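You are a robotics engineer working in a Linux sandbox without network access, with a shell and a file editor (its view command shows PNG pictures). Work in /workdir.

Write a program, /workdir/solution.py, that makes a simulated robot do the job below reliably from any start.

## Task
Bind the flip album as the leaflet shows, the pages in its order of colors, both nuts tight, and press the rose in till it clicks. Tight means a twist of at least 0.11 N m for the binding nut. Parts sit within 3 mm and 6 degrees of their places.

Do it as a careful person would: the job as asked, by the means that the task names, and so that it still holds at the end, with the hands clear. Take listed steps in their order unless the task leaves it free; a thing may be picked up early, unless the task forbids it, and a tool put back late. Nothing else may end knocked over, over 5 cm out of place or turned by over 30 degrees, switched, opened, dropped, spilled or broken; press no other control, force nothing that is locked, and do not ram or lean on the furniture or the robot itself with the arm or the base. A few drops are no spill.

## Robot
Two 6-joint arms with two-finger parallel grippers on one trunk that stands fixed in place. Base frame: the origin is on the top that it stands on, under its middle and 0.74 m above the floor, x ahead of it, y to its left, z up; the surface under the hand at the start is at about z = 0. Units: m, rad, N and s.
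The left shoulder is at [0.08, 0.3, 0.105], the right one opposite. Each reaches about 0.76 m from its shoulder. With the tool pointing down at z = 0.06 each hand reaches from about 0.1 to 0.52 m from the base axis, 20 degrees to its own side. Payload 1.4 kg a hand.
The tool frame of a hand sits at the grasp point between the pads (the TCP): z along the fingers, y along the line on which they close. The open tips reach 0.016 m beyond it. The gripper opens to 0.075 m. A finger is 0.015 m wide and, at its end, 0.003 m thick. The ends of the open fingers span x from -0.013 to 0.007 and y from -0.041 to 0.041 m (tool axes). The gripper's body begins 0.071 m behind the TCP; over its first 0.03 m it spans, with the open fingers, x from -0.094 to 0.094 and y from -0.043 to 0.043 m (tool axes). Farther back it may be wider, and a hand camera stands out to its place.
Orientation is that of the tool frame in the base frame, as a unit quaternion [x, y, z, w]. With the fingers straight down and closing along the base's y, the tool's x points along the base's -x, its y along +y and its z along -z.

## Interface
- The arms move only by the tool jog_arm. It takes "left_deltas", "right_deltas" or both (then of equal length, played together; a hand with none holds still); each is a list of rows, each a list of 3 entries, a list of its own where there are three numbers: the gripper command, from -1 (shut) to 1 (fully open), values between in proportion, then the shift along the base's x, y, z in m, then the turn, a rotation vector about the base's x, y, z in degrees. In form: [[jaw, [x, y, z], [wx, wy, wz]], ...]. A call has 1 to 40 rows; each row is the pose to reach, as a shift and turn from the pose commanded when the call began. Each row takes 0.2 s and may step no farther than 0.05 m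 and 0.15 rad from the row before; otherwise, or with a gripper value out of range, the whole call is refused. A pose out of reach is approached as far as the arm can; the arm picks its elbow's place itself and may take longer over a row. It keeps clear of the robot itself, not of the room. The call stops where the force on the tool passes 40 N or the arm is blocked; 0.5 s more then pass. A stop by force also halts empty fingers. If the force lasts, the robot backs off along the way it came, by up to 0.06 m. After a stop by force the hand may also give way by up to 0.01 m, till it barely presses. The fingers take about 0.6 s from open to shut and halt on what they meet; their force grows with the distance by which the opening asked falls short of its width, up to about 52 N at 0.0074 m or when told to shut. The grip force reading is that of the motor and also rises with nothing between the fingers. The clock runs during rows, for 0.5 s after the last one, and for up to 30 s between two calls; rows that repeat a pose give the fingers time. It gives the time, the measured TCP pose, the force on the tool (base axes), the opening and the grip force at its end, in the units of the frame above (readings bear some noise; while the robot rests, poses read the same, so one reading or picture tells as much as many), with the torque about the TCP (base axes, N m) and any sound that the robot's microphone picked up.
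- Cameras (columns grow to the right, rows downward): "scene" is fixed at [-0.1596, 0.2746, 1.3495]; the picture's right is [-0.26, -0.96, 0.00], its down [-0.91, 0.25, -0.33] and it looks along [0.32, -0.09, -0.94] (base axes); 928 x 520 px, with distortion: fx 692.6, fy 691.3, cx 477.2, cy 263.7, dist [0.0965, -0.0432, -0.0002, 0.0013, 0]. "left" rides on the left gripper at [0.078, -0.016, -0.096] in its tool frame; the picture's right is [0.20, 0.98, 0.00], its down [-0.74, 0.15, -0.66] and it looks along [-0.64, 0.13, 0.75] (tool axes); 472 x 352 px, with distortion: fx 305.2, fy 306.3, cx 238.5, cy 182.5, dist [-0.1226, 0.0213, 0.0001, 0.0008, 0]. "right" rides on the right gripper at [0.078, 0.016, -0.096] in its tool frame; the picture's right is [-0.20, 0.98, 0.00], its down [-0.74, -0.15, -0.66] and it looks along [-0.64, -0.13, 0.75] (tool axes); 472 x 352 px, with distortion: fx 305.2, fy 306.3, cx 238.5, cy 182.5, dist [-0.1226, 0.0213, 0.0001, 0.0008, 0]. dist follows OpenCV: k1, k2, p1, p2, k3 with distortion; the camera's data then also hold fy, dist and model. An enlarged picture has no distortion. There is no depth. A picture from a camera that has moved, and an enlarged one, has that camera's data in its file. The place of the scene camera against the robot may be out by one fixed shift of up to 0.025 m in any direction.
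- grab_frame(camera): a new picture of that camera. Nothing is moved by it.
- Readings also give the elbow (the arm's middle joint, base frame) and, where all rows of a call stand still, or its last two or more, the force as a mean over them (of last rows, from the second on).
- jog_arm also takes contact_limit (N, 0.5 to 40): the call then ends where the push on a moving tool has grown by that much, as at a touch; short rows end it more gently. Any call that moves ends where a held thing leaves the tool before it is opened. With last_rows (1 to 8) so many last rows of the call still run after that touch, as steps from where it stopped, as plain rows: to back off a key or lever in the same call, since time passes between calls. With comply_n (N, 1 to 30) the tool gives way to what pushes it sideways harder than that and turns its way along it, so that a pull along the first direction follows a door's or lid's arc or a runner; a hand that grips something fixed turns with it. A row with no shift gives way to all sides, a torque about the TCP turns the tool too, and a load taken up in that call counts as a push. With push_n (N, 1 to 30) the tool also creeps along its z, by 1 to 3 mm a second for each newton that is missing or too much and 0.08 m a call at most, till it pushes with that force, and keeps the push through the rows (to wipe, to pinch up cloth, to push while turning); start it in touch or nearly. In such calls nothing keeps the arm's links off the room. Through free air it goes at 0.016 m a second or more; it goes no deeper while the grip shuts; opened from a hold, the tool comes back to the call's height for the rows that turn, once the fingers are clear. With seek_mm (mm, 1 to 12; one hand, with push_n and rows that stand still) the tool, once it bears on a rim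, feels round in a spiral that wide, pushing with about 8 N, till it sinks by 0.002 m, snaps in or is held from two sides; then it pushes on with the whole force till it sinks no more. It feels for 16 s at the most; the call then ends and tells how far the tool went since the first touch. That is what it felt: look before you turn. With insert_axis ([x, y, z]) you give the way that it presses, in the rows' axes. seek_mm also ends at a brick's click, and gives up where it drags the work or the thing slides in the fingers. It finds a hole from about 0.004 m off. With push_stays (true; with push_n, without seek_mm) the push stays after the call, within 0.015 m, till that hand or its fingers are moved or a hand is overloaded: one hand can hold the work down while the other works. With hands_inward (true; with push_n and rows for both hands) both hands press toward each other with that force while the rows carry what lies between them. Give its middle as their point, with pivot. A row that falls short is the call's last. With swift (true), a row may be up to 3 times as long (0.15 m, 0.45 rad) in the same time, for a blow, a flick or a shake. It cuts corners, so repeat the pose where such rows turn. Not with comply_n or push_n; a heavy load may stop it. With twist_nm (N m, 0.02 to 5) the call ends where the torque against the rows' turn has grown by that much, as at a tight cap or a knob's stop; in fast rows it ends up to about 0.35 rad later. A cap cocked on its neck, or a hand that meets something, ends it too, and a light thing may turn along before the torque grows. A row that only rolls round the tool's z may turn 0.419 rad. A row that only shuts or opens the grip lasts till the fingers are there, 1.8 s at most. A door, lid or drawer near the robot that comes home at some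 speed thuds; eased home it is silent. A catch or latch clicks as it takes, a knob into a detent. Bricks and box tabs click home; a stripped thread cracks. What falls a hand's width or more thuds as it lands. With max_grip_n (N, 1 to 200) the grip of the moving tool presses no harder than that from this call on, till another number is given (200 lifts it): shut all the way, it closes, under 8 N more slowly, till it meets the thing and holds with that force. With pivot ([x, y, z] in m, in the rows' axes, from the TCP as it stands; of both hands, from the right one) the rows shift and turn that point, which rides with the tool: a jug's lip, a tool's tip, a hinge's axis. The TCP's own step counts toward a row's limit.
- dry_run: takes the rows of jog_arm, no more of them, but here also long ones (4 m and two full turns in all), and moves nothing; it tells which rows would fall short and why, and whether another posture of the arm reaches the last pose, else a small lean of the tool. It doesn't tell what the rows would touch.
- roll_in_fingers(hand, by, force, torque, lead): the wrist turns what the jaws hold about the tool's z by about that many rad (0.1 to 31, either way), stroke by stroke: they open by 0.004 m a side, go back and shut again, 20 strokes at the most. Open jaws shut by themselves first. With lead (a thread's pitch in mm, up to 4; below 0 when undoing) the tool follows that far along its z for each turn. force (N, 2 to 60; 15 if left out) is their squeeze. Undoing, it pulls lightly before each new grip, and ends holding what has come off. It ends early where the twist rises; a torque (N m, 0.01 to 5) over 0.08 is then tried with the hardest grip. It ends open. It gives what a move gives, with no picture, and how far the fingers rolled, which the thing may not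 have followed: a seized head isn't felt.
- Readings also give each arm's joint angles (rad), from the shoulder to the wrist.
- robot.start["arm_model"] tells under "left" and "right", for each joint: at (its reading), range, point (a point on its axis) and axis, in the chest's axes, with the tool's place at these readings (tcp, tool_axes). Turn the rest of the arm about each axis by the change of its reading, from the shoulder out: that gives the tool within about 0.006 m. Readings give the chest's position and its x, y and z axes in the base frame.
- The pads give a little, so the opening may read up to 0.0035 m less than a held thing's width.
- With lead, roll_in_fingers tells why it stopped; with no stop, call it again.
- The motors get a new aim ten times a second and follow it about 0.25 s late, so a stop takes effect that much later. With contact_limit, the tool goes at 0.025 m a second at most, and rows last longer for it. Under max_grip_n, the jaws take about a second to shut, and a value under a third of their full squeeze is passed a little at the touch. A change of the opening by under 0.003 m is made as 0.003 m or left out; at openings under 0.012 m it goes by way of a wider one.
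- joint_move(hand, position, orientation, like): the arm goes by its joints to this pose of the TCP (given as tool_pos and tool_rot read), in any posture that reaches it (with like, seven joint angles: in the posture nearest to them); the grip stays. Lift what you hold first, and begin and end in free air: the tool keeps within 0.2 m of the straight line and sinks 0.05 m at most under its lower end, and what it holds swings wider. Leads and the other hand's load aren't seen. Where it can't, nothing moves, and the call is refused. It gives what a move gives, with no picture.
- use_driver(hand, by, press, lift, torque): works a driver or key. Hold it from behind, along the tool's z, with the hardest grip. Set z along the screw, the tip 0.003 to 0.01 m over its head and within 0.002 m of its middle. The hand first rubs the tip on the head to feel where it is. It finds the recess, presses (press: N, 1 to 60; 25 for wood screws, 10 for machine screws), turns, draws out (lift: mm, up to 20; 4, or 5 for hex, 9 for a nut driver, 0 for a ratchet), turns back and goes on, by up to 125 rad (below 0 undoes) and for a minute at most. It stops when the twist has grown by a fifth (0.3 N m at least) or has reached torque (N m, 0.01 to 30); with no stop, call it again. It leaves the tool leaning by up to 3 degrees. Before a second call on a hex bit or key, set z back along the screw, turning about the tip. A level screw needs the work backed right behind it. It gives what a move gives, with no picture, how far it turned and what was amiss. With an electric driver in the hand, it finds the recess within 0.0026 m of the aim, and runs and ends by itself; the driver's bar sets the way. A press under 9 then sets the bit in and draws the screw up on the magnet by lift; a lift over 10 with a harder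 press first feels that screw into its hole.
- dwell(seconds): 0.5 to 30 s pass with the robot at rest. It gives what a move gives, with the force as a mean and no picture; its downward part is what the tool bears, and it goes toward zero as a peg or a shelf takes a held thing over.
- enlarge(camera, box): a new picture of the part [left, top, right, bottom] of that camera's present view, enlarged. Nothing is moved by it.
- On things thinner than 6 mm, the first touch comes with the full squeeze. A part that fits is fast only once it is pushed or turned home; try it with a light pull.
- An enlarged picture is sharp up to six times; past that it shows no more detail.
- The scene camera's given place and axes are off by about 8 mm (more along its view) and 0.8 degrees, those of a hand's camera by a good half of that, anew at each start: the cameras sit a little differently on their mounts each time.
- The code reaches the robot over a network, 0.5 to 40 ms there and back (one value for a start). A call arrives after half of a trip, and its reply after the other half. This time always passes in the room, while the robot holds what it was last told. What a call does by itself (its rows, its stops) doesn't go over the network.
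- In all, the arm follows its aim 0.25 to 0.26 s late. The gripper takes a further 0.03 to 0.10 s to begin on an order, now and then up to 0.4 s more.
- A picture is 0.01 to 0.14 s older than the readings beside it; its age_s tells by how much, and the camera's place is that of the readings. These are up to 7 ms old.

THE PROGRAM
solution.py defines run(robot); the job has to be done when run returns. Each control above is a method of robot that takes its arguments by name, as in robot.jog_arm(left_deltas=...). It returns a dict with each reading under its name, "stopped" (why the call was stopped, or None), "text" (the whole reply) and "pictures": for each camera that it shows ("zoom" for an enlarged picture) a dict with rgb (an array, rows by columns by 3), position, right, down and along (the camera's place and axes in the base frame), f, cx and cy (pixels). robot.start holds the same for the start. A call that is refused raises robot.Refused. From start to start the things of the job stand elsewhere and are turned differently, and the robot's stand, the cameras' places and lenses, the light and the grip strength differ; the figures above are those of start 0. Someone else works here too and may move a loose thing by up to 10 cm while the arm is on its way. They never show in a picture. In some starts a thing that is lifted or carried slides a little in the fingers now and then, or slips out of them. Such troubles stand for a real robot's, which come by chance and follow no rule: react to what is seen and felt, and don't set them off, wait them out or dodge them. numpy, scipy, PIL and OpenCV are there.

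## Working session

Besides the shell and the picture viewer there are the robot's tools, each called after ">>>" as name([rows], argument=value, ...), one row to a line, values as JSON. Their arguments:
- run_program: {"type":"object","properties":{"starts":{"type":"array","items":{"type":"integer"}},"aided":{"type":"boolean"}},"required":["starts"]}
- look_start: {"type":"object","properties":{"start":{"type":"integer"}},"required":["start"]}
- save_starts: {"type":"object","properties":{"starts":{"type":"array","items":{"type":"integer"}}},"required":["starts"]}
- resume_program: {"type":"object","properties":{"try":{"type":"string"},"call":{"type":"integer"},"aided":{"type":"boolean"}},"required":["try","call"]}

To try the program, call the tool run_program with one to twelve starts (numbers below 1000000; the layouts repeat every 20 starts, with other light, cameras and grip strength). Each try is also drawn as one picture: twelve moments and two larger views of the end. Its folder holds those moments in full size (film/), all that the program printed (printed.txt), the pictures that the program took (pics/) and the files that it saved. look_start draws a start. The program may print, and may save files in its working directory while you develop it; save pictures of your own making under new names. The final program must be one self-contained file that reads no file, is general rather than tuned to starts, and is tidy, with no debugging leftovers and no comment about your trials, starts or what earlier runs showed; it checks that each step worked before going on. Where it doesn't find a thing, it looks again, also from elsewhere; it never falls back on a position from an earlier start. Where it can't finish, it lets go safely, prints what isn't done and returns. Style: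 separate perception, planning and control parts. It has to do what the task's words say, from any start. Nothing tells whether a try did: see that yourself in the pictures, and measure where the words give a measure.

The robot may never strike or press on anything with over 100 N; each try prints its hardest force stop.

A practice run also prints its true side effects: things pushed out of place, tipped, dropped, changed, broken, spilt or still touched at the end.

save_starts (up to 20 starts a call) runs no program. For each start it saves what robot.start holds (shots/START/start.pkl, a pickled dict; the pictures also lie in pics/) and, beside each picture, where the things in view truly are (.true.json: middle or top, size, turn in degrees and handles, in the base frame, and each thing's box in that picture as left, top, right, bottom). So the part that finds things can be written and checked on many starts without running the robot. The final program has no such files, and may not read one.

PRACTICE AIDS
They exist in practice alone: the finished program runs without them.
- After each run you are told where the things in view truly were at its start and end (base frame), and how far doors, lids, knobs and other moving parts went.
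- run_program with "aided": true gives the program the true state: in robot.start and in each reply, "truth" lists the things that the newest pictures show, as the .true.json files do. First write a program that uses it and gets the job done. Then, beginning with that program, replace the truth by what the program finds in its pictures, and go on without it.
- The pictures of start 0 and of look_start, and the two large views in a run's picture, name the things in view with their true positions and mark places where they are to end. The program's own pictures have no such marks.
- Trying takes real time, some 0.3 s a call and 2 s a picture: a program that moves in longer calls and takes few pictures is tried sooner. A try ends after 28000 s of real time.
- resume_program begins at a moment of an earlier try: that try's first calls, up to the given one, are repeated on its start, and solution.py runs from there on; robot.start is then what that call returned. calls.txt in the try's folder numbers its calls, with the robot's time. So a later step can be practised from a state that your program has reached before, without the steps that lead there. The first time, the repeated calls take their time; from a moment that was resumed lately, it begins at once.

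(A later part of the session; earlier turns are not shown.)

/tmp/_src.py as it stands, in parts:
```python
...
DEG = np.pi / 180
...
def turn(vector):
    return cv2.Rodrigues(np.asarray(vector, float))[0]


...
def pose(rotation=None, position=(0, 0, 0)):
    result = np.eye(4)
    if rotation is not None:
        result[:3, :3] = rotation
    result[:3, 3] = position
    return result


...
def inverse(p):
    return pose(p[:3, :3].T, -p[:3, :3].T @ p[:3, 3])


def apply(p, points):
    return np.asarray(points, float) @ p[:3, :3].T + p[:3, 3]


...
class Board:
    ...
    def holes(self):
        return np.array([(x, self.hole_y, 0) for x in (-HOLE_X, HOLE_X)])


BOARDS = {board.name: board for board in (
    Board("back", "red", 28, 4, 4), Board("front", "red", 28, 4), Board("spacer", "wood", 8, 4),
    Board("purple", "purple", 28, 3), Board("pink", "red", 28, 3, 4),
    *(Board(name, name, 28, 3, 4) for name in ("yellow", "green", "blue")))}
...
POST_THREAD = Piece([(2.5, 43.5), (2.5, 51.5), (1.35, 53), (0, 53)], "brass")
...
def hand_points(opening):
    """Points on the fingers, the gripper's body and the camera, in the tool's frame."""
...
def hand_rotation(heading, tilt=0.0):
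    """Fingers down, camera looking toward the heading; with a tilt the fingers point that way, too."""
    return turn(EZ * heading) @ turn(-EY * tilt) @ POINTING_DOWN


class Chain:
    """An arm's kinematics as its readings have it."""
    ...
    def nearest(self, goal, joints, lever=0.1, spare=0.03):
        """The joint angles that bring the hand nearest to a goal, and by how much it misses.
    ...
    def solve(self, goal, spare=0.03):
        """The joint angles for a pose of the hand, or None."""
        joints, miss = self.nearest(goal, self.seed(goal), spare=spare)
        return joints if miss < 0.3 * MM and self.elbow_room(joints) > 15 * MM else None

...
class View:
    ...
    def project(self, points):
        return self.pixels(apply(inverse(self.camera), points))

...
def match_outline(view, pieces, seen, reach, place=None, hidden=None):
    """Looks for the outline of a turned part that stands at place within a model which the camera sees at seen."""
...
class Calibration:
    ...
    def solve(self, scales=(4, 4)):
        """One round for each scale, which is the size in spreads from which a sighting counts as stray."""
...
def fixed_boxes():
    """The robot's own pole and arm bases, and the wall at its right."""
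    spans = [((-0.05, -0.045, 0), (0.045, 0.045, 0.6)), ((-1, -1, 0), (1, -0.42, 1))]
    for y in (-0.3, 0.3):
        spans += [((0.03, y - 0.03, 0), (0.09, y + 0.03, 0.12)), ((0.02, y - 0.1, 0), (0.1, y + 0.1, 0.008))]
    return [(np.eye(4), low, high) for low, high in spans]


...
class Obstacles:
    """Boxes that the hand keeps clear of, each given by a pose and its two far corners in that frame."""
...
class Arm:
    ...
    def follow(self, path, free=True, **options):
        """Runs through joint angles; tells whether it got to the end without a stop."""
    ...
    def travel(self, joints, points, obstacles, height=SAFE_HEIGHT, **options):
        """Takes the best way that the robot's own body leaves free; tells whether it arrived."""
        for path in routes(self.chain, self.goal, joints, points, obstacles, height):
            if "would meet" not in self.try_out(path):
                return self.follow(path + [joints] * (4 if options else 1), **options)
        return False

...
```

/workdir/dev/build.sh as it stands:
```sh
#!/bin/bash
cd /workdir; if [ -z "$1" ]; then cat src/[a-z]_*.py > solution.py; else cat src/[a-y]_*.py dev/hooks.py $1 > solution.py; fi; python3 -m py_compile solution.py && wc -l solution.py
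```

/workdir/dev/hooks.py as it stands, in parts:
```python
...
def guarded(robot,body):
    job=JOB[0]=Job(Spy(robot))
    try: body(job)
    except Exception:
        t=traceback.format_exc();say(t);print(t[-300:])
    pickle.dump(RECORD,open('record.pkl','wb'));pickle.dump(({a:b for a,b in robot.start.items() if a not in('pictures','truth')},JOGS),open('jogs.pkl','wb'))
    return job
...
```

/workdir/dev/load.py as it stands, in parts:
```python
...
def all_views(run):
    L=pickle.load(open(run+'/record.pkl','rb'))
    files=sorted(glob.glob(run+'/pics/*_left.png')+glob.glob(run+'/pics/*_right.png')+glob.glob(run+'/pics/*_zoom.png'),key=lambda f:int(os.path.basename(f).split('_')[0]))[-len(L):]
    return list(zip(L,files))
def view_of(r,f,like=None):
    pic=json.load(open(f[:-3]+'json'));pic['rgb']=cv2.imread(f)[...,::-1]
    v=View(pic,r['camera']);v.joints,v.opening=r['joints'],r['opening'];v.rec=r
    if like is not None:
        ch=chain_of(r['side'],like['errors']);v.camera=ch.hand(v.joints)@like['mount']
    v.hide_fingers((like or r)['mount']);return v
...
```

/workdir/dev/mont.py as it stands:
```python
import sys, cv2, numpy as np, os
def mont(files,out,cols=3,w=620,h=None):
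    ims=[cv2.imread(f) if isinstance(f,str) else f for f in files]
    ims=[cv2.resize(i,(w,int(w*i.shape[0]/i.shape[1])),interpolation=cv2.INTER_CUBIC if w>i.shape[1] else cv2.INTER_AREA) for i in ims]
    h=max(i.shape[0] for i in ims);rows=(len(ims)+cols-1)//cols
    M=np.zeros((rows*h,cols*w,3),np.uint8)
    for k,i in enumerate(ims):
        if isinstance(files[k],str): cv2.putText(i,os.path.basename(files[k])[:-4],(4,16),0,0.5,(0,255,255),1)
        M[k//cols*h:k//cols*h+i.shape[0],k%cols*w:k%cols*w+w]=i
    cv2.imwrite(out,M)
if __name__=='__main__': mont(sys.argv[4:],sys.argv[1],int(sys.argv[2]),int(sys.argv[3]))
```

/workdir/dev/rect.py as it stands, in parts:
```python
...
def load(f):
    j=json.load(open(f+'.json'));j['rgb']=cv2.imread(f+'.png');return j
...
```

View /workdir/v/a.png

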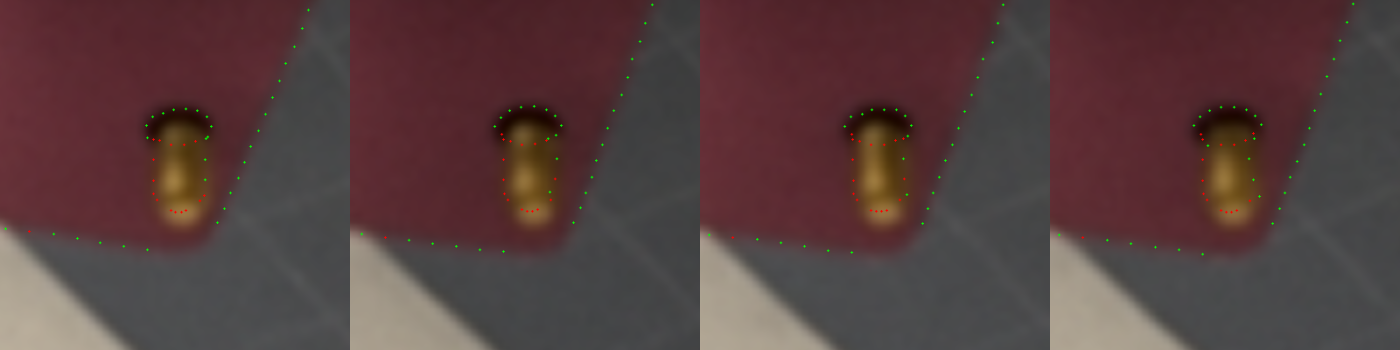

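```bash
cd /workdir && ls runs | tail -8; cat dev/hov.py; cat dev/n8.py; for r in runs/041*; do ls $r/pics | wc -l; cut -c1-200 $r/log.txt | head -60; done
```

```text
040_start17
040_start18
040_start19
040_start4
040_start5
040_start9
041_start18
042_start19
exec(open('/workdir/dev/load.py').read())
for run in sys.argv[1:]:
    L=pickle.load(open('/workdir/runs/%s/record.pkl'%run,'rb'));rows=[]
    for i,r in enumerate(L[:-2]):
        A=[f for f in r['fits'] if f['name'].startswith('Album')];N=[f for f in L[i+1]['fits'] if f['name'].startswith('Round')]
        if not(A and N and r['held'] is not None and len(A)==1): continue
        name=N[0]['name'][6:];part={'nut':NUT,'rose':ROSE}[name]
        nf=max(N,key=lambda f:f['share']);held=r['mount']@nf['seen'];prior=HELD_PRIOR
        sight,axes=held[:3,3]-r['mount'][:3,3],r['held'][:3,:3];w=axes@(prior.diagonal()[:3]*(1,0,1)*(sight@axes));raw=held
        held=shifted(held,-sight*((held-r['held'])[:3,3]@w)/(sight@w))
        mid=EZ*(part.foot+part.top)/2
        toA=inverse(A[0]['seen'])@inverse(r['mount'])
        est=apply(toA@held,mid);estraw=apply(toA@raw,mid)
        T=r['truth'];B=[t for t in T if t['name']=='back cover'];F=[t for t in T if t['name']=='front cover'];R=[t for t in T if name in t['name'] and t['centre'][2]>.066 and 'hold' not in t['name']]
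        if not(B and R): continue
        B=B[0];R=max(R,key=lambda t:t['centre'][2]);tr=turn(-EZ*B['yaw']*DEG)@(np.array(R['centre'])-(*B['centre'][:2],MAT_TOP))
        hd=toA[:3,:3]@(-EX);hd=unit(hd*(1,1,0));M=np.array([hd,np.cross(EZ,hd),EZ])
        rows.append((name,r['call'],M@(est-tr)*1e3,M@(estraw-tr)*1e3,held[:3,3]*1e3,(r['camera']@A[0]['seen'])[2,3]*1e3,R['tilt'],tilt_of(toA@held)/DEG,tilt_of(r['camera']@A[0]['seen'])/DEG))
    for name in('nut','rose'):
        X=[x for x in rows if x[0]==name]
        if X: print(run,name,len(X),'err',np.mean([x[2] for x in X],0).round(1),'sd',np.std([x[2] for x in X],0).round(1),'raw',np.mean([x[3] for x in X],0).round(1),'held',np.mean([x[4] for x in X],0).round(1),'albz %.1f tilt true %.0f est %.0f alb %.1f'%tuple(np.mean([x[5:] for x in X],0)))
def drop_on_post(self, nut, grip, seat):
    arm=self.arm
    for _ in range(3):
        self.hover(nut, grip, seat, POST_TOP + 3 * MM - self.THREAD_START)
        arm.lower(self.foot_offset(nut, seat)[2], overtravel=1 * MM, step=2 * MM)
        print("in", fmt(self.foot_offset(nut, seat) * 1e3), arm.force)
        v=arm.look();arm.look_closely(v,(arm.hand@arm.held)[:3,3],.05)
        if self.foot_offset(nut, seat)[2] > 3 * MM:
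            t=arm.reply['time'];arm.press(8,1.0,seek_mm=3)
            print("seek", fmt(self.foot_offset(nut, seat) * 1e3), arm.force, round(arm.reply['time']-t,1), arm.reply['stopped'], [l for l in arm.reply['text'].split('\n') if 'went' in l or 'seek' in l or 'felt' in l])
            v=arm.look();arm.look_closely(v,(arm.hand@arm.held)[:3,3],.05);print(nut_truth(arm.robot))
            arm.stop_pressing()
            print("eased", fmt(self.foot_offset(nut, seat) * 1e3), arm.force)
        if self.foot_offset(nut, seat)[2] < 3 * MM:
            return self.release(nut, seat)
        arm.slide(raised(arm.hand, 20 * MM), step=5 * MM)
    raise Unfinished('x')
Screwing.drop_on_post=drop_on_post
def body(job):
    s=Screwing(job.work,BOARDS['back'].holes()[0])
    nut=min(job.work.world.named("nut"), key=lambda nut: s.arm.chain.radius(nut.position))
    s.bring(nut, s.hole+EZ*s.THREAD_START, s.drop_on_post);print('ok',nut_truth(s.arm.robot))
def run(robot): resumed(robot,'/workdir/runs/040_start18/state_442.pkl',body)
120
c447 close nut 0.8427 49 0.7946 [0.09 -0.1068 0.0122] 0.4262 -0.9251
c452 close nut 0.9139 48 0.7179 [0.0896 -0.1063 0.0132] 0.371 0.1177
c457 grip nut 2.618 0.021 12.8 (-0.3 1.6 -1.5 | -0.3 -0.3 -0.3)
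c459 held 0.7452 29 (0.7 -0.1 -0.0 | 0.1 -0.7 -0.0)
c459    moved (0.7 -0.1 -0.0 | 0.1 -0.7 -0.0)
c464 held 0.8125 31 (0.3 0.1 0.4 | 0.4 0.7 -0.0)
c464    moved (0.0 -0.0 -0.0 | 0.4 0.7 -0.0)
c464 posts 0.8547 220 0.5227 (0.7 0.1 -0.4 | -0.0 0.0 0.0)
c466    hover [-0.1 -0.4 8.7]
c471 !! jog_arm None {'the left tool went since the first touch': [0.0, -0.0002, -0.0028]}
c481 sight back 0.8886 207 (1.9 1.3 -0.5 | -0.2 -0.2 -0.8) 5.095 0.3367
c482 close nut 0.9327 48 0.7686 [0.26 0.1563 0.0655] 45.7 50.76
c482 seated nut [-3.3 7.9 -1.1] 45.7
c486 close nut 0.6813 26 0.8224 [0.2617 0.1518 0.0644] 61.02 51.17
c490 grip nut 57.28 0.021 12.9 (-0.6 -1.5 -0.0 | 0.1 0.5 0.1)
c492 held 0.515 16 (-0.8 -0.9 -0.2 | 1.1 -4.0 -0.0)
c492 held 0.55 15 (-1.7 -1.2 0.1 | -1.2 6.4 -0.0)
c499 close nut 0.6656 25 0.8133 [0.2612 0.1524 0.0643] 60.69 51.02
c503 grip nut 54.99 0.021 14.2 (0.8 0.2 -0.1 | 0.2 0.5 -0.2)
c505 held 0.6429 23 (0.0 -0.8 0.4 | 2.4 -15.5 -0.0)
c505 held 0.3914 13 (-0.9 -1.0 -0.1 | 1.2 -7.2 -0.0)
c505    moved (-0.0 -0.9 0.0 | 2.4 -15.5 -0.0)
c510 held 0.6832 23 (1.4 0.6 2.7 | 1.3 -1.1 -0.0)
c510 held 0.6756 22 (1.5 0.7 2.9 | 1.4 -1.0 -0.0)
c510    moved (0.1 0.1 -0.0 | 1.3 -1.1 -0.0)
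c510 posts 0.9906 156 0.5 (-0.6 -1.0 -0.3 | 0.0 -0.0 -0.1)
c512    hover [0.1 -0 9.1]
c522 sight back 0.9069 210 (0.6 0.8 -0.9 | -0.1 -0.2 0.4) 4.85 0.2427
c523 close nut 0.1366 5 -0.8419 [0.2642 0.1459 0.0697] 1.632 56.49
c528 close nut 0.8542 61 0.676 [0.2999 0.2227 0.0166] 90 5.376
c528 seated nut [35.9 73.4 -49.4] 90
c536 close nut 0.623 35 0.5025 [0.3006 0.2224 0.0156] 90.84 4.329
c540 grip nut 55.67 0.0207 13.6 (-1.3 0.1 -0.5 | -0.2 -0.1 -0.1)
c542 held 0.2399 8 (-0.0 0.0 -0.7 | -0.6 -4.5 -0.1)
c542 held 0.2297 8 (-0.7 -0.1 -0.1 | 0.1 -1.0 0.0)
c549 close nut 0.662 37 0.4543 [0.3009 0.2227 0.0153] 89.99 4.055
c554 grip nut 54.82 0.0207 14.3 (1.0 -0.2 -0.4 | -0.3 0.2 -0.1)
c556 held 0.2605 9 (0.1 0.4 -0.6 | -0.6 -6.6 -0.0)
c556 held 0.3349 12 (0.1 0.4 -0.7 | -0.8 -5.9 0.0)
c563 close nut 0.6764 40 0.5869 [0.3 0.2226 0.0159] 90.26 4.65
c567 grip nut 55.29 0.0207 14.4 (-1.0 -1.5 -2.2 | 0.1 -0.7 -0.2)
c569 held 0.2778 10 (0.0 -0.7 -0.5 | 0.7 -9.5 -0.0)
c569 held 0.2778 10 (0.0 -0.6 -0.6 | 0.5 -10.1 0.0)
c576 close nut 0.7292 43 0.579 [0.3002 0.2217 0.0157] 90.41 4.482
c581 grip nut 55.42 0.0207 13.8 (0.8 -0.9 -0.7 | 0.2 0.2 0.0)
c583 held 0.3056 11 (-0.1 -0.8 -0.5 | -0.1 -7.6 -0.0)
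c583 held 0.3125 12 (0.1 0.6 -0.5 | 0.7 3.2 0.1)
c590 close nut 0.7917 47 0.6315 [0.2996 0.2215 0.0163] 90.24 5.119
c594 grip nut 60.24 0.0207 14.7 (-0.5 0.4 -0.4 | -0.0 -0.0 -0.1)
c596 held 0.5 16 (0.3 0.1 -0.7 | 0.4 0.0 -0.0)
c596 held 0.5 16 (0.3 0.1 -0.7 | 0.3 0.1 0.0)
c603 close nut 0.801 47 0.6274 [0.3 0.2218 0.0164] 90.16 5.18
c608 grip nut 60.17 0.021 14.7 (0.7 0.4 -0.5 | -0.1 0.1 0.2)
c610 held 0.391 14 (0.2 0.1 -0.9 | 0.3 0.5 0.0)
c610 held 0.4187 15 (0.2 0.1 -0.9 | 0.4 0.5 -0.0)
c617 close nut 0.6066 33 0.4991 [0.3015 0.2217 0.0151] 90.69 3.813
c622 grip nut 65.5 0.0207 14.2 (1.0 0.5 0.1 | -0.0 0.1 0.0)
c624 held 0.35 11 (0.3 0.2 -0.6 | -0.5 -5.3 0.0)
c624 held 0.2677 9 (0.2 0.2 -0.6 | -0.6 -6.2 -0.0)
c627 Traceback (most recent call last):
```

```bash
cd /workdir && cat > /tmp/t.py <<'E'
exec(open('/workdir/dev/load.py').read())
V=all_views('runs/041_start18')
ims=[]
for i,(r,f) in enumerate(V):
    if r['call'] in(464,510):
        v=view_of(r,f);r0=V[i-1][0];A=[x for x in r0['fits'] if x['name'].startswith('Album')][0];W=r0['camera']@A['seen']
        N=[x for x in r['fits']][0]
        print(r['call'],v.focal,v.width,v.height)
        im=cv2.resize((255*(v.rgb[...,::-1]/255.)**.8).astype(np.uint8),None,fx=1.5,fy=1.5,interpolation=cv2.INTER_CUBIC)
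        m=match_outline(v,[POST_THREAD],inverse(v.camera)@W,4,pose(None,BOARDS['back'].holes()[0]))
        for p in v.project(apply(W,m.points)): cv2.circle(im,tuple(((p+.5)*1.5-.5).round().astype(int)),1,(0,255,0),-1)
        for p,e in zip(N['px'],N['expected']):
            if e: cv2.circle(im,tuple(((p+.5)*1.5-.5).round().astype(int)),1,(255,255,0),-1)
        ims.append(im)
mont(ims,'v/a.png',2,708)
print([t for t in V[3][0]['truth'] if t['name'] in('back cover','front cover')])
E
python3 /tmp/t.py
```

```text
464 [588.6 588.6] 472 351
510 [589.7 589.7] 472 351
[{'name': 'back cover', 'centre': [0.209, 0.134, 0.033], 'size': [0.13, 0.056, 0.053], 'yaw': -135.0, 'tilt': 0, 'foot_top_z': [0.006, 0.059]}, {'name': 'front cover', 'centre': [0.21, 0.134, 0.047], 'size': [0.13, 0.056, 0.004], 'yaw': -135.0, 'tilt': 0, 'foot_top_z': [0.045, 0.049]}]
```

View /workdir/v/a.png

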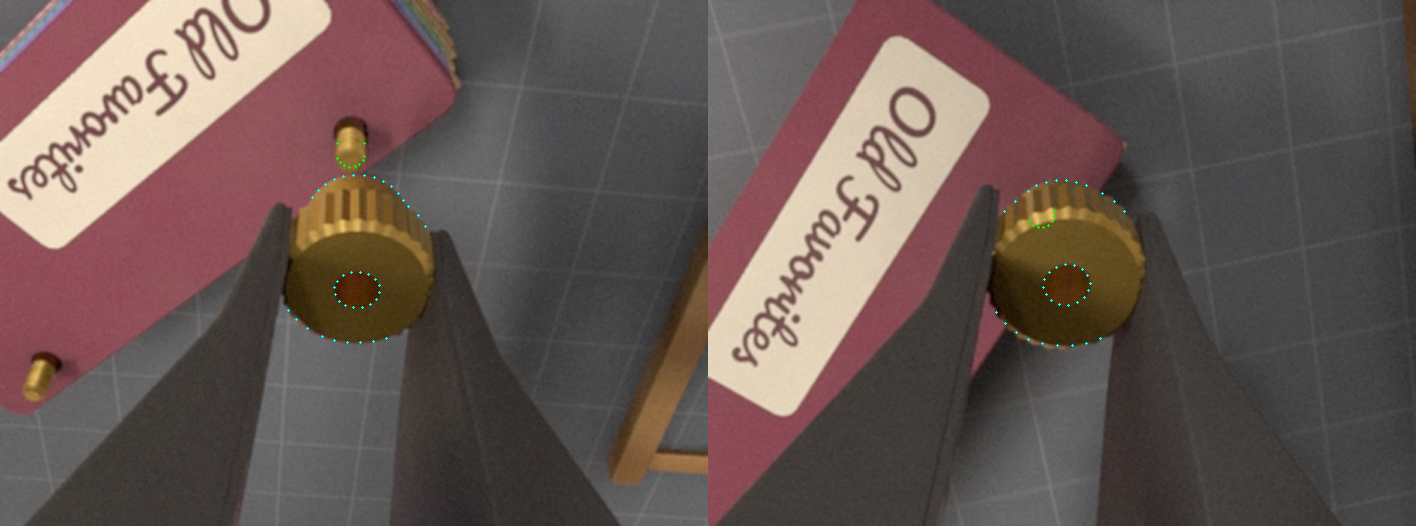

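```bash
cd /workdir && for s in 0 4 5 9 12 16 17; do echo "== $s"; awk '/checkpoint press the rose/{p=1} p' runs/040_start$s/log.txt | grep -v '!!\|dry' | cut -c1-130 | head -34; done
```

```text
== 0
c1031 == checkpoint press the rose in
c1036 close rose 0.9226 46 0.8363 [0.191 0.5708 0.0195] 4.843 8.399
c1041 grip rose 0 0.0212 14.2 (1.7 0.0 0.7 | 0.2 0.2 -0.2)
c1043 held 0.9 33 (-0.5 0.0 0.4 | 0.1 0.7 -0.0)
c1043    moved (-0.4 0.3 -0.0 | 0.1 0.7 -0.0)
c1051 held 0.8714 30 (-0.1 -0.3 0.5 | 0.3 -7.5 0.0)
c1051    moved (0.0 0.1 0.0 | 0.3 -7.5 0.0)
c1051 posts 0.3285 30 0.5 (1.8 1.4 0.1 | 0.0 0.0 -0.4)
c1051 SETBACK rose 0.0212 [0.2296 0.1988 0.0793]
c1058 held 0.9792 36 (-0.0 -0.6 0.9 | 0.2 5.9 0.0)
c1058    moved (0.1 -0.0 0.0 | 0.2 5.9 0.0)
c1068 sight back 0.9565 180 (3.5 2.8 -0.2 | -0.5 -0.1 -3.6) 5.824 0.4726
c1073 close rose 0.9365 47 0.842 [0.1897 0.5729 0.0191] 5.19 7.932
c1079 grip rose 0 0.0212 13.2 (0.7 0.9 0.2 | 0.0 0.2 -0.2)
c1081 held 0.8782 32 (-0.5 0.1 0.4 | 0.2 0.5 -0.0)
c1081    moved (-0.5 0.4 -0.0 | 0.2 0.5 -0.0)
c1089 held 0.875 31 (-0.1 -0.3 0.5 | 0.2 -7.1 0.0)
c1089    moved (0.0 0.1 0.0 | 0.2 -7.1 0.0)
c1089 posts 0.9752 99 0.5 (-0.7 0.2 -0.4 | -0.0 -0.0 0.0)
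c1095    hover [0.6 -0.5 6.4]
c1096    in [0.7 -0.6 1.6] [1.1 0.4 0.3]
c1097    press 7 {} [-0.8 0 7.4] 67.37 []
c1098    press 12 {} [-3.5 0.2 13.1] 66.92 []
c1099    press 16 {} [-3.3 -1.6 16.5] 66.6 []
c1100    press 16 {'seek_mm': 3} [-0.2 0.5 11.9] 67.38 []
c1106 held 0.8958 32 (-0.2 -0.4 0.5 | 0.1 -2.4 -0.0)
c1106    moved (-0.1 0.0 -0.0 | 0.1 -2.4 -0.0)
c1106 posts 0.2911 26 0.5 (0.8 0.1 0.0 | -0.0 -0.0 0.1)
c1106 SETBACK rose 0.0211 [0.2283 0.1944 0.0777]
c1113 held 0.9583 34 (0.1 -0.6 0.8 | 0.4 7.2 0.0)
c1113    moved (0.1 0.0 0.0 | 0.4 7.2 0.0)
c1123 sight back 0.9154 174 (2.5 -5.2 0.2 | -0.4 0.0 -4.8) 5.724 0.4524
c1128 close rose 0.9861 49 0.7768 [0.1874 0.5744 0.0189] 4.686 7.776
c1134 grip rose 1.207e-06 0.0212 13.3 (0.8 0.2 -0.2 | 0.1 -0.0 -0.1)
== 4
c1128 == checkpoint press the rose in
c1132 close rose 0.9722 47 0.7065 [0.376 0.4822 0.0166] 4.767 5.486
c1136 grip rose 0 0.0216 13 (0.2 0.3 -0.2 | 0.4 -0.0 -0.1)
c1138 held 0.9077 35 (-0.3 0.3 0.2 | 0.5 -0.4 0.0)
c1138    moved (-0.2 0.4 -0.0 | 0.5 -0.4 0.0)
c1144 held 0.8815 33 (-0.3 -0.1 0.4 | -0.2 -2.6 -0.0)
c1144    moved (-0.0 0.1 -0.0 | -0.2 -2.6 -0.0)
c1144 posts 0.9826 100 0.5 (1.5 0.2 -0.5 | -0.0 0.0 -0.3)
c1150    hover [0.2 1.1 7.5]
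c1151    in [0.5 0.3 1.7] [-0.8 0.5 1.2]
c1152    press 7 {} [0.9 -0.7 8.8] 68.31 ['snap']
c1160 sight back 0.8986 154 (-1.8 0.2 -0.0 | -0.7 -0.1 1.0) 5.444 0.7173
c1161 close rose 0.9097 52 0.6492 [0.2377 0.1481 0.0563] 1.428 45.27
c1161 seated rose [-0.3 -0.9 0.3] 0
c1161 DONE
c1161 final album [0.278, 0.168] -133 t0 |  nut (-45 20) z49 rel 79 t0 |  nut (45 20) z49 rel 154 t0 | rose (39 -10) z45 rel 96 t0
== 5
c808 == checkpoint press the rose in
c813 close rose 0.9474 49 0.5121 [0.1851 0.471 0.016] 2.79 4.921
c818 grip rose 0 0.0211 13.4 (0.6 -0.9 -0.0 | 0.1 0.1 0.3)
c820 held 0.9615 34 (-0.5 0.1 0.2 | 0.4 -0.4 0.0)
c820    moved (-0.5 0.3 -0.0 | 0.4 -0.4 0.0)
c828 held 0.8913 30 (-0.3 -0.1 0.5 | -0.1 -1.7 0.0)
c828    moved (-0.2 0.2 -0.0 | -0.1 -1.7 0.0)
c828 posts 0.9449 106 0.5 (0.8 0.2 -0.6 | -0.0 0.0 -0.2)
c834    hover [0.1 -0.8 6.2]
c835    in [0.4 -0.3 2.6] [-0.5 0.9 1.8]
c836    press 7 {} [0.7 -1.8 9.7] 66.96 ['snap']
c844 sight back 0.8645 148 (-1.9 -0.6 0.7 | -1.1 -0.0 -0.1) 6.103 1.121
c845 close rose 0.8972 51 0.4899 [0.2245 0.1915 0.056] 1.896 44.94
c845 seated rose [-0.4 -1.4 0] 0
c845 DONE
c845 final album [0.256, 0.222] -121 t0 |  nut (-46 20) z49 rel 312 t0 |  nut (44 20) z49 rel 191 t0 | rose (39 -10) z45 rel 121 t
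== 9
c981 == checkpoint press the rose in
c988 close rose 0.12 18 -0.6672 [0.3053 0.6414 0.0191] 30.16 8.533
c989 close rose 0.4375 14 0.2644 [0.3934 0.4493 0.0215] 94.08 9.853
c990 close rose 0.4375 14 0.4436 [0.4135 0.4284 0.0155] 85.82 4.467
c994 close rose 0.7965 59 0.8087 [0.3098 0.6566 0.0089] 178.8 0.7538
c998 close rose 0.7111 56 0.7599 [0.3054 0.6544 0.009] 178.5 0.8882
c1002 close rose 0.8352 61 0.8259 [0.3064 0.6561 0.0073] 176.6 -0.9889
c1007 grip rose 143.9 0.0208 13.5 (6.9 0.9 -7.4 | 0.0 0.4 -0.3)
c1009 held 0.744 41 (-1.1 0.3 -0.1 | -1.3 -2.8 -0.0)
c1009    moved (-1.1 0.3 -0.0 | -1.3 -2.8 -0.0)
c1010 rearrange rose left [0.14 0.6 0.0117] 140 100.1
c1014 held 0.7066 38 (-0.0 -0.2 -0.5 | 2.4 0.1 0.0)
c1014    moved (-0.0 -0.1 0.0 | 2.4 0.1 0.0)
c1028 close rose 0.7247 49 0.4404 [0.1426 0.607 0.0105] 81.9 -0.4219
c1035 close rose 0.8661 65 0.3529 [0.143 0.6074 0.008] 86.88 -3.147
c1040 grip rose 52.72 0.0214 14 (5.8 -0.4 -5.1 | 0.4 -0.2 -0.0)
c1042 held 0.811 53 (2.5 0.9 -1.2 | 0.6 0.6 -0.0)
c1042    moved (-2.0 0.4 -0.7 | 0.6 0.6 -0.0)
c1043 rearrange rose left [0.1 0.6 0.0112] 46.88 6.876
c1047 held 0.8417 56 (2.2 0.1 -0.0 | -0.1 -0.4 0.0)
c1047    moved (0.0 -0.1 0.2 | -0.1 -0.4 0.0)
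c1058 close rose 0.8947 45 0.7067 [0.1016 0.6013 0.013] 0.09411 1.973
c1063 close rose 0.8816 44 0.6512 [0.1001 0.6015 0.0129] 1.287 1.853
c1068 grip rose 0 0.0214 13.3 (-0.8 0.5 0.1 | 0.2 0.0 -0.1)
c1070 held 0.8958 32 (-0.8 0.0 0.1 | -0.2 -0.6 -0.0)
c1070    moved (-0.8 0.1 0.0 | -0.2 -0.6 -0.0)
c1078 held 0.8958 32 (0.0 -0.2 0.4 | -0.5 0.2 0.0)
c1078    moved (0.0 0.1 -0.0 | -0.5 0.2 0.0)
c1078 posts 0.9678 96 0.5 (1.0 0.8 -0.1 | -0.0 0.0 -0.4)
c1084    hover [-0.1 -0.9 6.5]
c1085    in [0.3 -0.8 1.8] [0.1 0.2 1.6]
c1086    press 7 {} [0.8 -1.4 8.5] 69.53 []
c1087    press 12 {} [-0.1 -2 13.7] 69.09 []
c1088    press 16 {} [-0.6 -1.8 16.4] 68.78 []
== 12
c1156 == checkpoint press the rose in
c1161 close rose 0.9028 42 0.714 [0.3226 0.4324 0.0154] 2.16 4.322
c1165 close rose 0.9474 49 0.7403 [0.3249 0.4287 0.0156] 5.639 4.463
c1172 grip rose 2.094 0.0211 14.8 (-0.2 -0.1 -0.4 | -0.1 -0.3 -0.3)
c1174 held 0.9583 35 (-0.8 1.1 -0.1 | 0.8 0.5 0.0)
c1174    moved (-0.8 1.1 -0.0 | 0.8 0.5 0.0)
c1180 held 0.92 34 (-0.1 0.1 -2.1 | -0.1 0.6 0.0)
c1180    moved (-1.2 0.5 -0.4 | -0.1 0.6 0.0)
c1180 posts 1 75 0.5 (1.0 0.5 -0.5 | -0.0 0.0 -0.1)
c1186    hover [0.7 1.7 7.8]
c1187    in [0.5 1.2 5] [1.9 -1.1 6]
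c1192 held 0.8958 32 (0.8 -0.3 -1.2 | 0.1 -1.5 -0.0)
c1192    moved (0.0 -0.0 0.0 | 0.1 -1.5 -0.0)
c1192 posts 1 78 0.5 (-0.4 -0.5 -0.2 | -0.0 0.0 -0.2)
c1198    hover [-1.3 -1.2 5.5]
c1199    in [-1.6 -1.1 5.1] [1.1 -0.6 4]
c1204 held 0.8958 32 (0.7 -0.3 -1.3 | -0.3 -1.7 0.0)
c1204    moved (-0.1 0.0 -0.0 | -0.3 -1.7 0.0)
c1204 posts 1 80 0.5 (-0.1 -0.5 -0.2 | -0.0 0.0 -0.1)
c1210    hover [0 -1.3 5.9]
c1211    in [0.9 0.2 3.3] [1.9 -0.4 2.2]
c1212    press 7 {} [0.1 -0.7 9.8] 70.54 ['snap']
c1220 sight back 0.8621 148 (0.0 -0.6 0.4 | -0.8 -0.1 0.1) 5.455 0.8698
c1221 close rose 0.9375 52 0.7592 [0.2238 0.1437 0.0557] 0.2893 44.66
c1221 seated rose [-0.7 -1.3 -0.3] 0
c1221 DONE
c1221 final album [0.274, 0.169] -131 t0 |  nut (-45 20) z49 rel 2 t0 |  nut (45 20) z49 rel 40 t0 | rose (39 -10) z45 rel 257 t0
== 16
c1007 == checkpoint press the rose in
c1011 close rose 0.9605 50 0.7896 [0.4844 0.4289 0.0157] 5.691 4.525
c1015 grip rose 2.094 0.0214 15.5 (1.0 0.2 2.2 | 0.3 -0.2 -0.1)
c1017 held 1 35 (1.6 -1.0 0.4 | 0.0 -0.2 -0.0)
c1017    moved (1.8 -1.2 0.0 | 0.0 -0.2 -0.0)
c1023 held 0.9348 33 (-0.1 0.1 0.2 | -0.1 0.2 -0.0)
c1023    moved (0.0 -0.0 0.0 | -0.1 0.2 -0.0)
c1023 posts 0.9826 92 0.5 (1.2 0.7 -0.3 | -0.0 0.0 -0.1)
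c1025    hover [0 -0.4 6.5]
c1026    in [0.1 0.1 1.4] [0.1 0.2 2.8]
c1027    press 7 {} [1.2 -1.9 9.4] 67.48 []
c1028    press 12 {} [0.4 -1.5 13.3] 66.13 ['snap']
c1038 sight back 0.8669 148 (-1.1 0.1 0.1 | -0.1 -0.1 0.2) 5.785 0.1773
c1039 close rose 0.925 51 0.5748 [0.2265 0.1496 0.0566] 2.458 45.54
c1039 seated rose [-0.2 -0.8 0.6] 0
c1039 DONE
c1039 final album [0.258, 0.175] -131 t0 |  nut (-45 20) z49 rel 249 t0 |  nut (45 20) z49 rel 139 t0 | rose (40 -11) z45 rel 117 
== 17
c974 == checkpoint press the rose in
c979 close rose 0.9444 47 0.7824 [0.2264 0.5679 0.0171] 4.913 5.979
c984 grip rose 0 0.0212 13.8 (0.2 0.6 -0.0 | 0.2 -0.1 0.1)
c986 held 0.9167 32 (-0.6 -0.0 0.2 | -0.1 0.8 -0.0)
c986    moved (-0.5 0.1 -0.0 | -0.1 0.8 -0.0)
c994 held 0.9375 33 (-0.2 -0.3 0.6 | -0.1 -0.3 -0.0)
c994    moved (-0.0 0.1 -0.0 | -0.1 -0.3 -0.0)
c994 posts 0.9684 88 0.5 (0.9 0.6 -0.3 | -0.0 0.0 -0.3)
c998    hover [-0.3 0.2 5.9]
c999    in [0.1 0.6 2.5] [0.7 0 1.6]
c1000    press 7 {} [0.2 -2.5 9.2] 67.74 []
c1001    press 12 {} [0.7 -1 13.4] 66.67 ['snap']
c1010 sight back 0.9524 160 (-2.1 0.2 0.1 | -0.2 -0.2 0.1) 5.778 0.3104
c1011 close rose 0.9125 50 0.6936 [0.2299 0.2005 0.0562] 1.643 45.12
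c1011 seated rose [-0.3 -1.2 0.2] 0
c1011 DONE
c1011 final album [0.268, 0.228] -120 t0 |  nut (-45 20) z49 rel 268 t0 |  nut (45 20) z49 rel 114 t0 | rose (40 -11) z45 rel 273 
```

```bash
cd /workdir && cat dev/lag.py | head -40; cat > /tmp/t.py <<'E'
exec(open('/workdir/dev/load.py').read())
start,J=pickle.load(open('runs/%s/jogs.pkl'%sys.argv[1],'rb'));a,b=int(sys.argv[2]),int(sys.argv[3])
ch=Chain(start,'left');aim=None;q=None
def rd(r): return pose(Rotation.from_quat(r['left_tool_rot']).as_matrix(),r['left_tool_pos'])
def jn(r):
    c=np.array(r['left_joint angles'])[Chain.USED];return .3*c+.7*ch.nearest(rd(r),c,spare=-.2)[0]
last=None
for c,name,k,r in J:
    if 'left_deltas' not in k: continue
    if c<a: last=r;continue
    if c>b: break
    if aim is None: aim=rd(last);q0=jn(last);qa=q0
    for row in k['left_deltas']:
        new=pose(turn(np.array(row[2])*DEG)@aim[:3,:3],aim[:3,3]+row[1]);qn=ch.nearest(new,qa,spare=-.2)[0]
    q=jn(r);print(c,len(k['left_deltas']),'dcmd',((qn-qa)*1e3).round(1),'dq',((q-q0)*1e3).round(1),'lead',((qn-q)*1e3).round(1),'pos',np.array(r['left_tool_pos'])*1e3)
    aim,qa,q0=new,qn,q
E
python3 /tmp/t.py 040_start12 1176 1212
```

```text
from load import *
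import kin0
for run in ('runs/006_start1','runs/006_start12','runs/006_start16'):
    D=pickle.load(open(run+'/out.pkl','rb'));K=kin0.Kin(D['start'],'left');R2=pickle.load(open(run+'/res2.pkl','rb'))['res']
    O=[o for o in D['out'] if o['tag'] in('cal','hys')];rows=[];prev=None
    for o in O:
        l=o['last'];q=np.array(l['left_joint angles'])[K.IDX];qc=K.ik(o['C'],q)
        T,P,A=K.chain(q);com=[(P[2]+P[1])/2,(P[3]+P[2])/2,P[3],P[4],(P[5]+T[:3,3])/2];m=[1.4,1.0,.4,.4,.7]
        tau=np.array([sum(mm*np.cross(c-P[j],[0,0,-9.8])@A[j] for c,mm in list(zip(com,m))[max(j-1,0):]) for j in range(6)])
        if prev is not None: rows.append((qc-q,qc-prev,tau,o['tag']))
        prev=qc
    print(run)
    for j in range(6):
        d=np.array([(r[0][j],r[1][j],r[2][j]) for r in rows if r[3]=='cal' and abs(r[1][j])>.06])
        if len(d)<6: print(j,len(d));continue
        A=np.c_[np.sign(d[:,1]),d[:,2],np.sign(d[:,1])*np.abs(d[:,2]),np.ones(len(d))];x=np.linalg.solve(A.T@A+1e-2*np.eye(4),A.T@d[:,0])
        print(j,len(d),'lag,sag/Nm,lag/Nm,c mrad',x*1e3,'rms',(A@x-d[:,0]).std()*1e3,'tau',d[:,2].min().round(2),d[:,2].max().round(2))
1176 4 dcmd [-0.3 10.4  3.6 -1.9 -2.9  2.9] dq [-2.4 -1.2  1.7 -1.5 -1.2 -0.1] lead [ 2.1 11.7  1.9 -0.4 -1.8  3. ] pos [339.4 436.3  44.6]
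1178 20 dcmd [1273.7 -372.8  238.6  156.2    2.  -476.1] dq [1254.6 -384.8  232.9  166.2  -10.6 -484.3] lead [ 21.2  23.7   7.5 -10.4  10.8  11.1] pos [233.6 140.5  88. ]
1181 3 dcmd [  4.1  12.   19.  -30.1  -7.   18.9] dq [  5.5   9.6  13.2 -21.3  -7.5   4.2] lead [ 19.8  26.2  13.3 -19.1  11.3  25.8] pos [232.3 137.9  82.5]
1182 2 dcmd [ 11.4  11.1  30.  -41.2   7.7  12.2] dq [  9.3   4.4  40.2 -51.8   3.1   7.6] lead [21.9 32.8  3.2 -8.5 15.9 30.5] pos [231.5 136.3  71.6]
1183 3 dcmd [ -6.5  -5.8 -35.3  42.   -6.6  -4.8] dq [ -0.4   4.  -43.9  45.3  -0.9   9. ] lead [ 15.8  23.   11.8 -11.8  10.3  16.6] pos [232.1 135.2  81.6]
1184 2 dcmd [  6.3   5.8  32.5 -37.4   6.5   2.4] dq [  0.5   2.2  30.  -28.4  -1.   -0.7] lead [ 21.6  26.6  14.3 -20.8  17.8  19.7] pos [230.9 136.4  73.7]
1185 3 dcmd [ -6.5  -9.5 -26.9  31.8  -5.3  -9.7] dq [  1.2  -5.7 -24.   25.8  -1.3  -6.8] lead [ 13.9  22.7  11.4 -14.8  13.8  16.8] pos [231.3 135.2  80.8]
1186 2 dcmd [  5.2   7.9  28.9 -35.8   7.9   6.9] dq [  6.8   9.3  19.  -29.6   9.9   3. ] lead [ 12.3  21.3  21.3 -21.   11.7  20.7] pos [232.2 134.1  74.4]
1187 5 dcmd [  0.2   6.   20.4 -26.4  -0.    0.2] dq [ 0.2  2.2  9.6 -9.8  0.9  0.2] lead [ 12.2  25.1  32.1 -37.6  10.8  20.6] pos [231.9 134.5  71.5]
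1188 4 dcmd [ -0.3 -34.8 -84.4  93.1   1.1  -0.3] dq [ -4.8 -17.2 -52.3  63.4   0.4   0.9] lead [16.7  7.5  0.1 -7.9 11.6 19.4] pos [232.9 135.3  88.3]
1190 4 dcmd [-19.    8.5  22.8  -6.1   4.4 -21.9] dq [-6.  -7.  -0.   9.6  4.1 -7.4] lead [  3.7  23.1  22.9 -23.6  11.8   4.9] pos [233.2 138.4  90. ]
1193 3 dcmd [ 11.8   3.3  29.3 -33.9  -9.3  16.6] dq [  2.8   0.2  36.5 -40.1 -10.5   2.7] lead [ 12.7  26.2  15.8 -17.3  12.9  18.8] pos [231.  137.3  80.5]
1194 2 dcmd [  8.2  11.6  25.8 -34.4   9.6   8.4] dq [  6.4  13.6  27.5 -36.7   7.    4.1] lead [ 14.5  24.2  14.1 -15.   15.5  23. ] pos [231.  136.6  70.9]
1195 3 dcmd [ -8.1 -10.9 -31.9  40.   -7.   -6.7] dq [ -8.3  -5.  -27.7  35.6  -3.7  -5.8] lead [ 14.7  18.3   9.9 -10.6  12.3  22.2] pos [231.7 137.8  78.7]
1196 2 dcmd [  9.3   6.1  26.2 -33.7   7.7   9.4] dq [  5.    2.   26.  -32.8   5.6   9.7] lead [ 19.   22.3  10.2 -11.5  14.4  21.8] pos [231.6 137.6  72.2]
1197 3 dcmd [ -6.1  -8.8 -31.   38.2  -8.1  -9. ] dq [ -3.1  -0.7 -36.6  36.4  -4.6  -6.7] lead [16.  14.2 15.7 -9.8 10.9 19.5] pos [232.9 136.   81.2]
1198 2 dcmd [  8.3   5.3  32.7 -35.9   7.1   7.6] dq [  4.6   1.1  37.8 -33.1   7.6   4.7] lead [ 19.7  18.4  10.6 -12.6  10.5  22.5] pos [231.1 138.4  71.8]
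1199 3 dcmd [  0.1   3.7  13.2 -17.   -0.    0.1] dq [-1.5 -0.5  2.2 -2.9 -0.4 -0.9] lead [ 21.3  22.6  21.7 -26.6  10.8  23.5] pos [231.4 138.4  71.4]
1200 4 dcmd [ -1.9 -34.1 -85.5  90.2   0.1  -1.3] dq [  0.6 -21.6 -58.9  65.2   1.   -1. ] lead [18.7 10.2 -4.9 -1.6  9.9 23.2] pos [232.3 137.4  90.6]
1202 4 dcmd [-17.4  20.3  15.4  -6.1  -1.5 -26.7] dq [ -5.7   2.2  -4.3   9.2  -1.2 -13.1] lead [  7.   28.3  14.8 -16.9   9.6   9.7] pos [233.  138.7  91.3]
1205 3 dcmd [ 12.5  -1.5  35.3 -39.   -8.7  14.2] dq [  3.6   0.2  41.6 -42.   -8.4   3.7] lead [ 15.9  26.6   8.4 -13.9   9.3  20.1] pos [230.2 138.4  80.6]
1206 2 dcmd [  7.2  11.   26.7 -36.7   8.5   7.2] dq [  2.7   6.   30.3 -39.    3.9   1.1] lead [ 20.5  31.6   4.8 -11.6  13.9  26.3] pos [230.5 138.   71.9]
1207 3 dcmd [ -6.8  -6.5 -32.9  39.   -6.3  -6. ] dq [ -4.1   4.7 -39.2  36.9  -2.   -2.6] lead [17.8 20.3 11.1 -9.5  9.5 22.9] pos [232.5 136.8  80.5]
1208 2 dcmd [  8.2   4.5  32.2 -35.6   7.3   8.2] dq [  2.4   4.8  24.4 -31.9  -0.3   2.7] lead [ 23.6  20.   18.9 -13.2  17.1  28.4] pos [232.2 135.9  73.3]
1209 3 dcmd [ -5.7 -12.2 -24.1  35.9  -5.   -6. ] dq [ -0.3  -8.  -17.5  34.6  -1.4   0.8] lead [ 18.3  15.8  12.3 -11.8  13.6  21.7] pos [230.1 138.2  79.3]
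1210 2 dcmd [  6.9   6.3  28.1 -37.1   8.4   6.1] dq [  4.3   0.7  29.7 -34.3   4.8   2.8] lead [ 20.9  21.5  10.8 -14.6  17.2  25. ] pos [229.8 138.4  72.2]
1211 3 dcmd [  0.1   4.1  14.5 -18.6  -0.    0.1] dq [  6.3  -0.8  12.1 -20.5   4.7   3. ] lead [ 14.7  26.4  13.2 -12.7  12.5  22.1] pos [230.1 136.8  69.4]
1212 7 dcmd [0. 0. 0. 0. 0. 0.] dq [ 2.8  1.5  6.2 -9.7  6.3  4.6] lead [11.9 24.8  7.  -2.9  6.2 17.5] pos [230.6 136.7  67.7]
```

```bash
cd /workdir && cat > /tmp/t.py <<'E'
import re,glob,numpy as np
np.set_printoptions(suppress=True,precision=2,linewidth=200)
for f in sorted(glob.glob('runs/04[0]_start*/log.txt')+glob.glob('runs/039_start*/log.txt')):
    H=[];I=[];HB=[];IB=[];miss=0
    for l in open(f):
        m=re.search(r'   (hover|in) \[([^\]]*)\]',l)
        miss+='MISSED' in l and 'nut' not in l
        if m:
            v=np.array(m.group(2).split(),float)
            if len(v)==3: (H if m.group(1)=='hover' else I).append(v)
            elif len(v)==6: (HB if m.group(1)=='hover' else IB).append(v)
    r=lambda X:np.sqrt((np.array(X)[:,:2]**2).sum(1).mean()).round(2) if len(X) else None
    print(f[5:16],'round',len(H),r(H),r(I),'boards',len(HB),r(HB),r(IB),'miss',miss)
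E
python3 /tmp/t.py
```

```text
039_start0/ round 2 0.6 0.71 boards 13 0.46 0.76 miss 2
039_start1/ round 3 0.66 1.3 boards 13 0.7 1.02 miss 2
039_start10 round 4 0.68 0.49 boards 13 0.82 1.05 miss 2
039_start11 round 18 0.64 0.75 boards 12 0.42 0.53 miss 1
039_start2/ round 1 0.63 0.08 boards 12 0.65 0.84 miss 1
039_start3/ round 3 0.52 1.26 boards 14 0.63 0.83 miss 3
039_start4/ round 0 None None boards 11 0.47 0.9 miss 2
039_start5/ round 0 None None boards 0 None None miss 0
039_start6/ round 4 0.4 0.94 boards 11 0.42 0.6 miss 0
039_start7/ round 7 0.71 4.39 boards 11 0.51 0.63 miss 0
039_start8/ round 0 None None boards 1 0.45 1.44 miss 0
039_start9/ round 6 0.42 0.52 boards 14 0.4 0.67 miss 3
040_start0/ round 25 0.61 0.7 boards 13 0.59 0.71 miss 2
040_start12 round 15 0.93 1.07 boards 14 0.82 0.93 miss 3
040_start13 round 8 0.75 0.96 boards 12 0.58 0.56 miss 1
040_start14 round 6 1.05 1.07 boards 14 0.88 0.85 miss 3
040_start15 round 0 None None boards 12 0.65 0.71 miss 1
040_start16 round 14 0.55 0.73 boards 12 0.74 0.71 miss 1
040_start17 round 11 0.64 0.69 boards 13 0.55 0.7 miss 2
040_start18 round 30 0.65 0.84 boards 13 0.73 0.92 miss 2
040_start19 round 2 0.91 1.56 boards 22 1.12 1.19 miss 11
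040_start4/ round 4 0.76 1.17 boards 14 0.83 0.91 miss 3
040_start5/ round 5 0.62 0.62 boards 12 0.74 0.91 miss 1
040_start9/ round 31 0.7 0.6 boards 13 0.5 0.74 miss 2
```

```bash
cd /workdir && cat > dev/p1.py <<'E'
def body(job):
    arm=job.arms[0];ch=arm.chain;out=[]
    hand=pose(hand_rotation(-1.8),(0.24,0.14,0.09))
    arm.travel(ch.solve(hand),hand_points(.075),Obstacles(fixed_boxes()))
    for step,n in((.0015,30),(.004,20),(.012,10)):
        for s in(1,-1):
            d=np.array([1,1,1,-1,1,1])*s
            q=arm.goal+d*.02;arm.follow([q],free=False)
            for i in range(n):
                q=q+d*step;arm.follow([q],free=False)
                out.append((step,s,q,arm.joints))
    pickle.dump(out,open('out.pkl','wb'))
def run(robot): guarded(robot,body)
E
dev/build.sh dev/p1.py
```

```text
2533 solution.py
```

>>> run_program(starts=[12,19], aided=true)

```text
start 12: the program ran to its end; ended at 97 s after 128 calls; force stops 0; side effects: none; picture: runs/043_start12/film.png
truly, at the start (base frame, m): back cover middle [0.278, 0.164, 0.033], turned -72.0 degrees; spacer strip middle [0.443, 0.248, 0.017], turned -1.0 degrees; album page middle [0.342, -0.025, 0.019], turned -91.0 degrees; spacer strip middle [0.442, 0.205, 0.017], turned -1.0 degrees; album page middle [0.264, 0.347, 0.019], turned -91.0 degrees; spacer strip middle [0.441, 0.162, 0.017], turned -1.0 degrees; album page middle [0.428, -0.027, 0.019], turned -91.0 degrees; spacer strip middle [0.44, 0.119, 0.017], turned -1.0 degrees; album page middle [0.436, 0.343, 0.019], turned -91.0 degrees; spacer strip middle [0.439, 0.076, 0.017], turned -1.0 degrees; album page middle [0.256, -0.023, 0.017], turned -91.0 degrees; front cover middle [0.35, 0.349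, 0.017], turned -91.0 degrees; binding nut middle [0.313, -0.169, 0.015], turned -33.0 degrees; binding nut middle [0.207, -0.183, 0.015], turned -75.0 degrees; paper rose middle [0.336, 0.432, 0.016], turned -133.0 degrees; page rest middle [0.35, 0.349, 0.011], turned -91.0 degrees
truly, at the end (base frame, m): back cover middle [0.278, 0.164, 0.033], turned -72.0 degrees; spacer strip middle [0.443, 0.248, 0.017], turned -1.0 degrees; album page middle [0.342, -0.025, 0.019], turned -91.0 degrees; spacer strip middle [0.442, 0.205, 0.017], turned -1.0 degrees; album page middle [0.264, 0.347, 0.019], turned -91.0 degrees; spacer strip middle [0.441, 0.162, 0.017], turned -1.0 degrees; album page middle [0.428, -0.027, 0.019], turned -91.0 degrees; spacer strip middle [0.44, 0.119, 0.017], turned -1.0 degrees; album page middle [0.436, 0.343, 0.019], turned -91.0 degrees; spacer strip middle [0.439, 0.076, 0.017], turned -1.0 degrees; album page middle [0.256, -0.023, 0.017], turned -91.0 degrees; front cover middle [0.35, 0.349, 0.017], turned -91.0 degrees; binding nut middle [0.313, -0.169, 0.015], turned -33.0 degrees; binding nut middle [0.207, -0.183, 0.015], turned -75.0 degrees; paper rose middle [0.336, 0.432, 0.016], turned -133.0 degrees; page rest middle [0.342, -0.021, 0.011], turned -91.0 degrees

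start 19: the program ran to its end; ended at 97 s after 128 calls; force stops 0; side effects: none; picture: runs/043_start19/film.png
truly, at the start (base frame, m): back cover middle [0.259, 0.071, 0.033], turned -64.0 degrees; spacer strip middle [0.432, 0.158, 0.017], turned -1.0 degrees; album page middle [0.332, -0.115, 0.019], turned -91.0 degrees; spacer strip middle [0.431, 0.115, 0.017], turned -1.0 degrees; album page middle [0.252, 0.256, 0.019], turned -91.0 degrees; spacer strip middle [0.43, 0.072, 0.017], turned -1.0 degrees; album page middle [0.418, -0.116, 0.019], turned -91.0 degrees; spacer strip middle [0.43, 0.029, 0.017], turned -1.0 degrees; album page middle [0.424, 0.254, 0.019], turned -91.0 degrees; spacer strip middle [0.429, -0.014, 0.017], turned -1.0 degrees; album page middle [0.246, -0.114, 0.017], turned -91.0 degrees; front cover middle [0.338, 0.259, 0.017], turned -91.0 degrees; binding nut middle [0.376, -0.261, 0.015], turned 9.0 degrees; binding nut middle [0.213, -0.282, 0.015], turned 14.0 degrees; paper rose middle [0.214, 0.413, 0.016], turned -35.0 degrees; page rest middle [0.338, 0.259, 0.011], turned -91.0 degrees
truly, at the end (base frame, m): back cover middle [0.258, 0.072, 0.033], turned -63.0 degrees; spacer strip middle [0.432, 0.158, 0.017], turned -1.0 degrees; album page middle [0.332, -0.115, 0.019], turned -91.0 degrees; spacer strip middle [0.431, 0.115, 0.017], turned -1.0 degrees; album page middle [0.252, 0.256, 0.019], turned -91.0 degrees; spacer strip middle [0.43, 0.072, 0.017], turned -1.0 degrees; album page middle [0.418, -0.116, 0.019], turned -91.0 degrees; spacer strip middle [0.43, 0.029, 0.017], turned -1.0 degrees; album page middle [0.424, 0.254, 0.019], turned -91.0 degrees; spacer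 strip middle [0.429, -0.014, 0.017], turned -1.0 degrees; album page middle [0.246, -0.114, 0.017], turned -91.0 degrees; front cover middle [0.338, 0.259, 0.017], turned -91.0 degrees; binding nut middle [0.376, -0.261, 0.015], turned 9.0 degrees; binding nut middle [0.213, -0.282, 0.015], turned 14.0 degrees; paper rose middle [0.214, 0.413, 0.016], turned -35.0 degrees; page rest middle [0.338, 0.259, 0.011], turned -91.0 degrees
```

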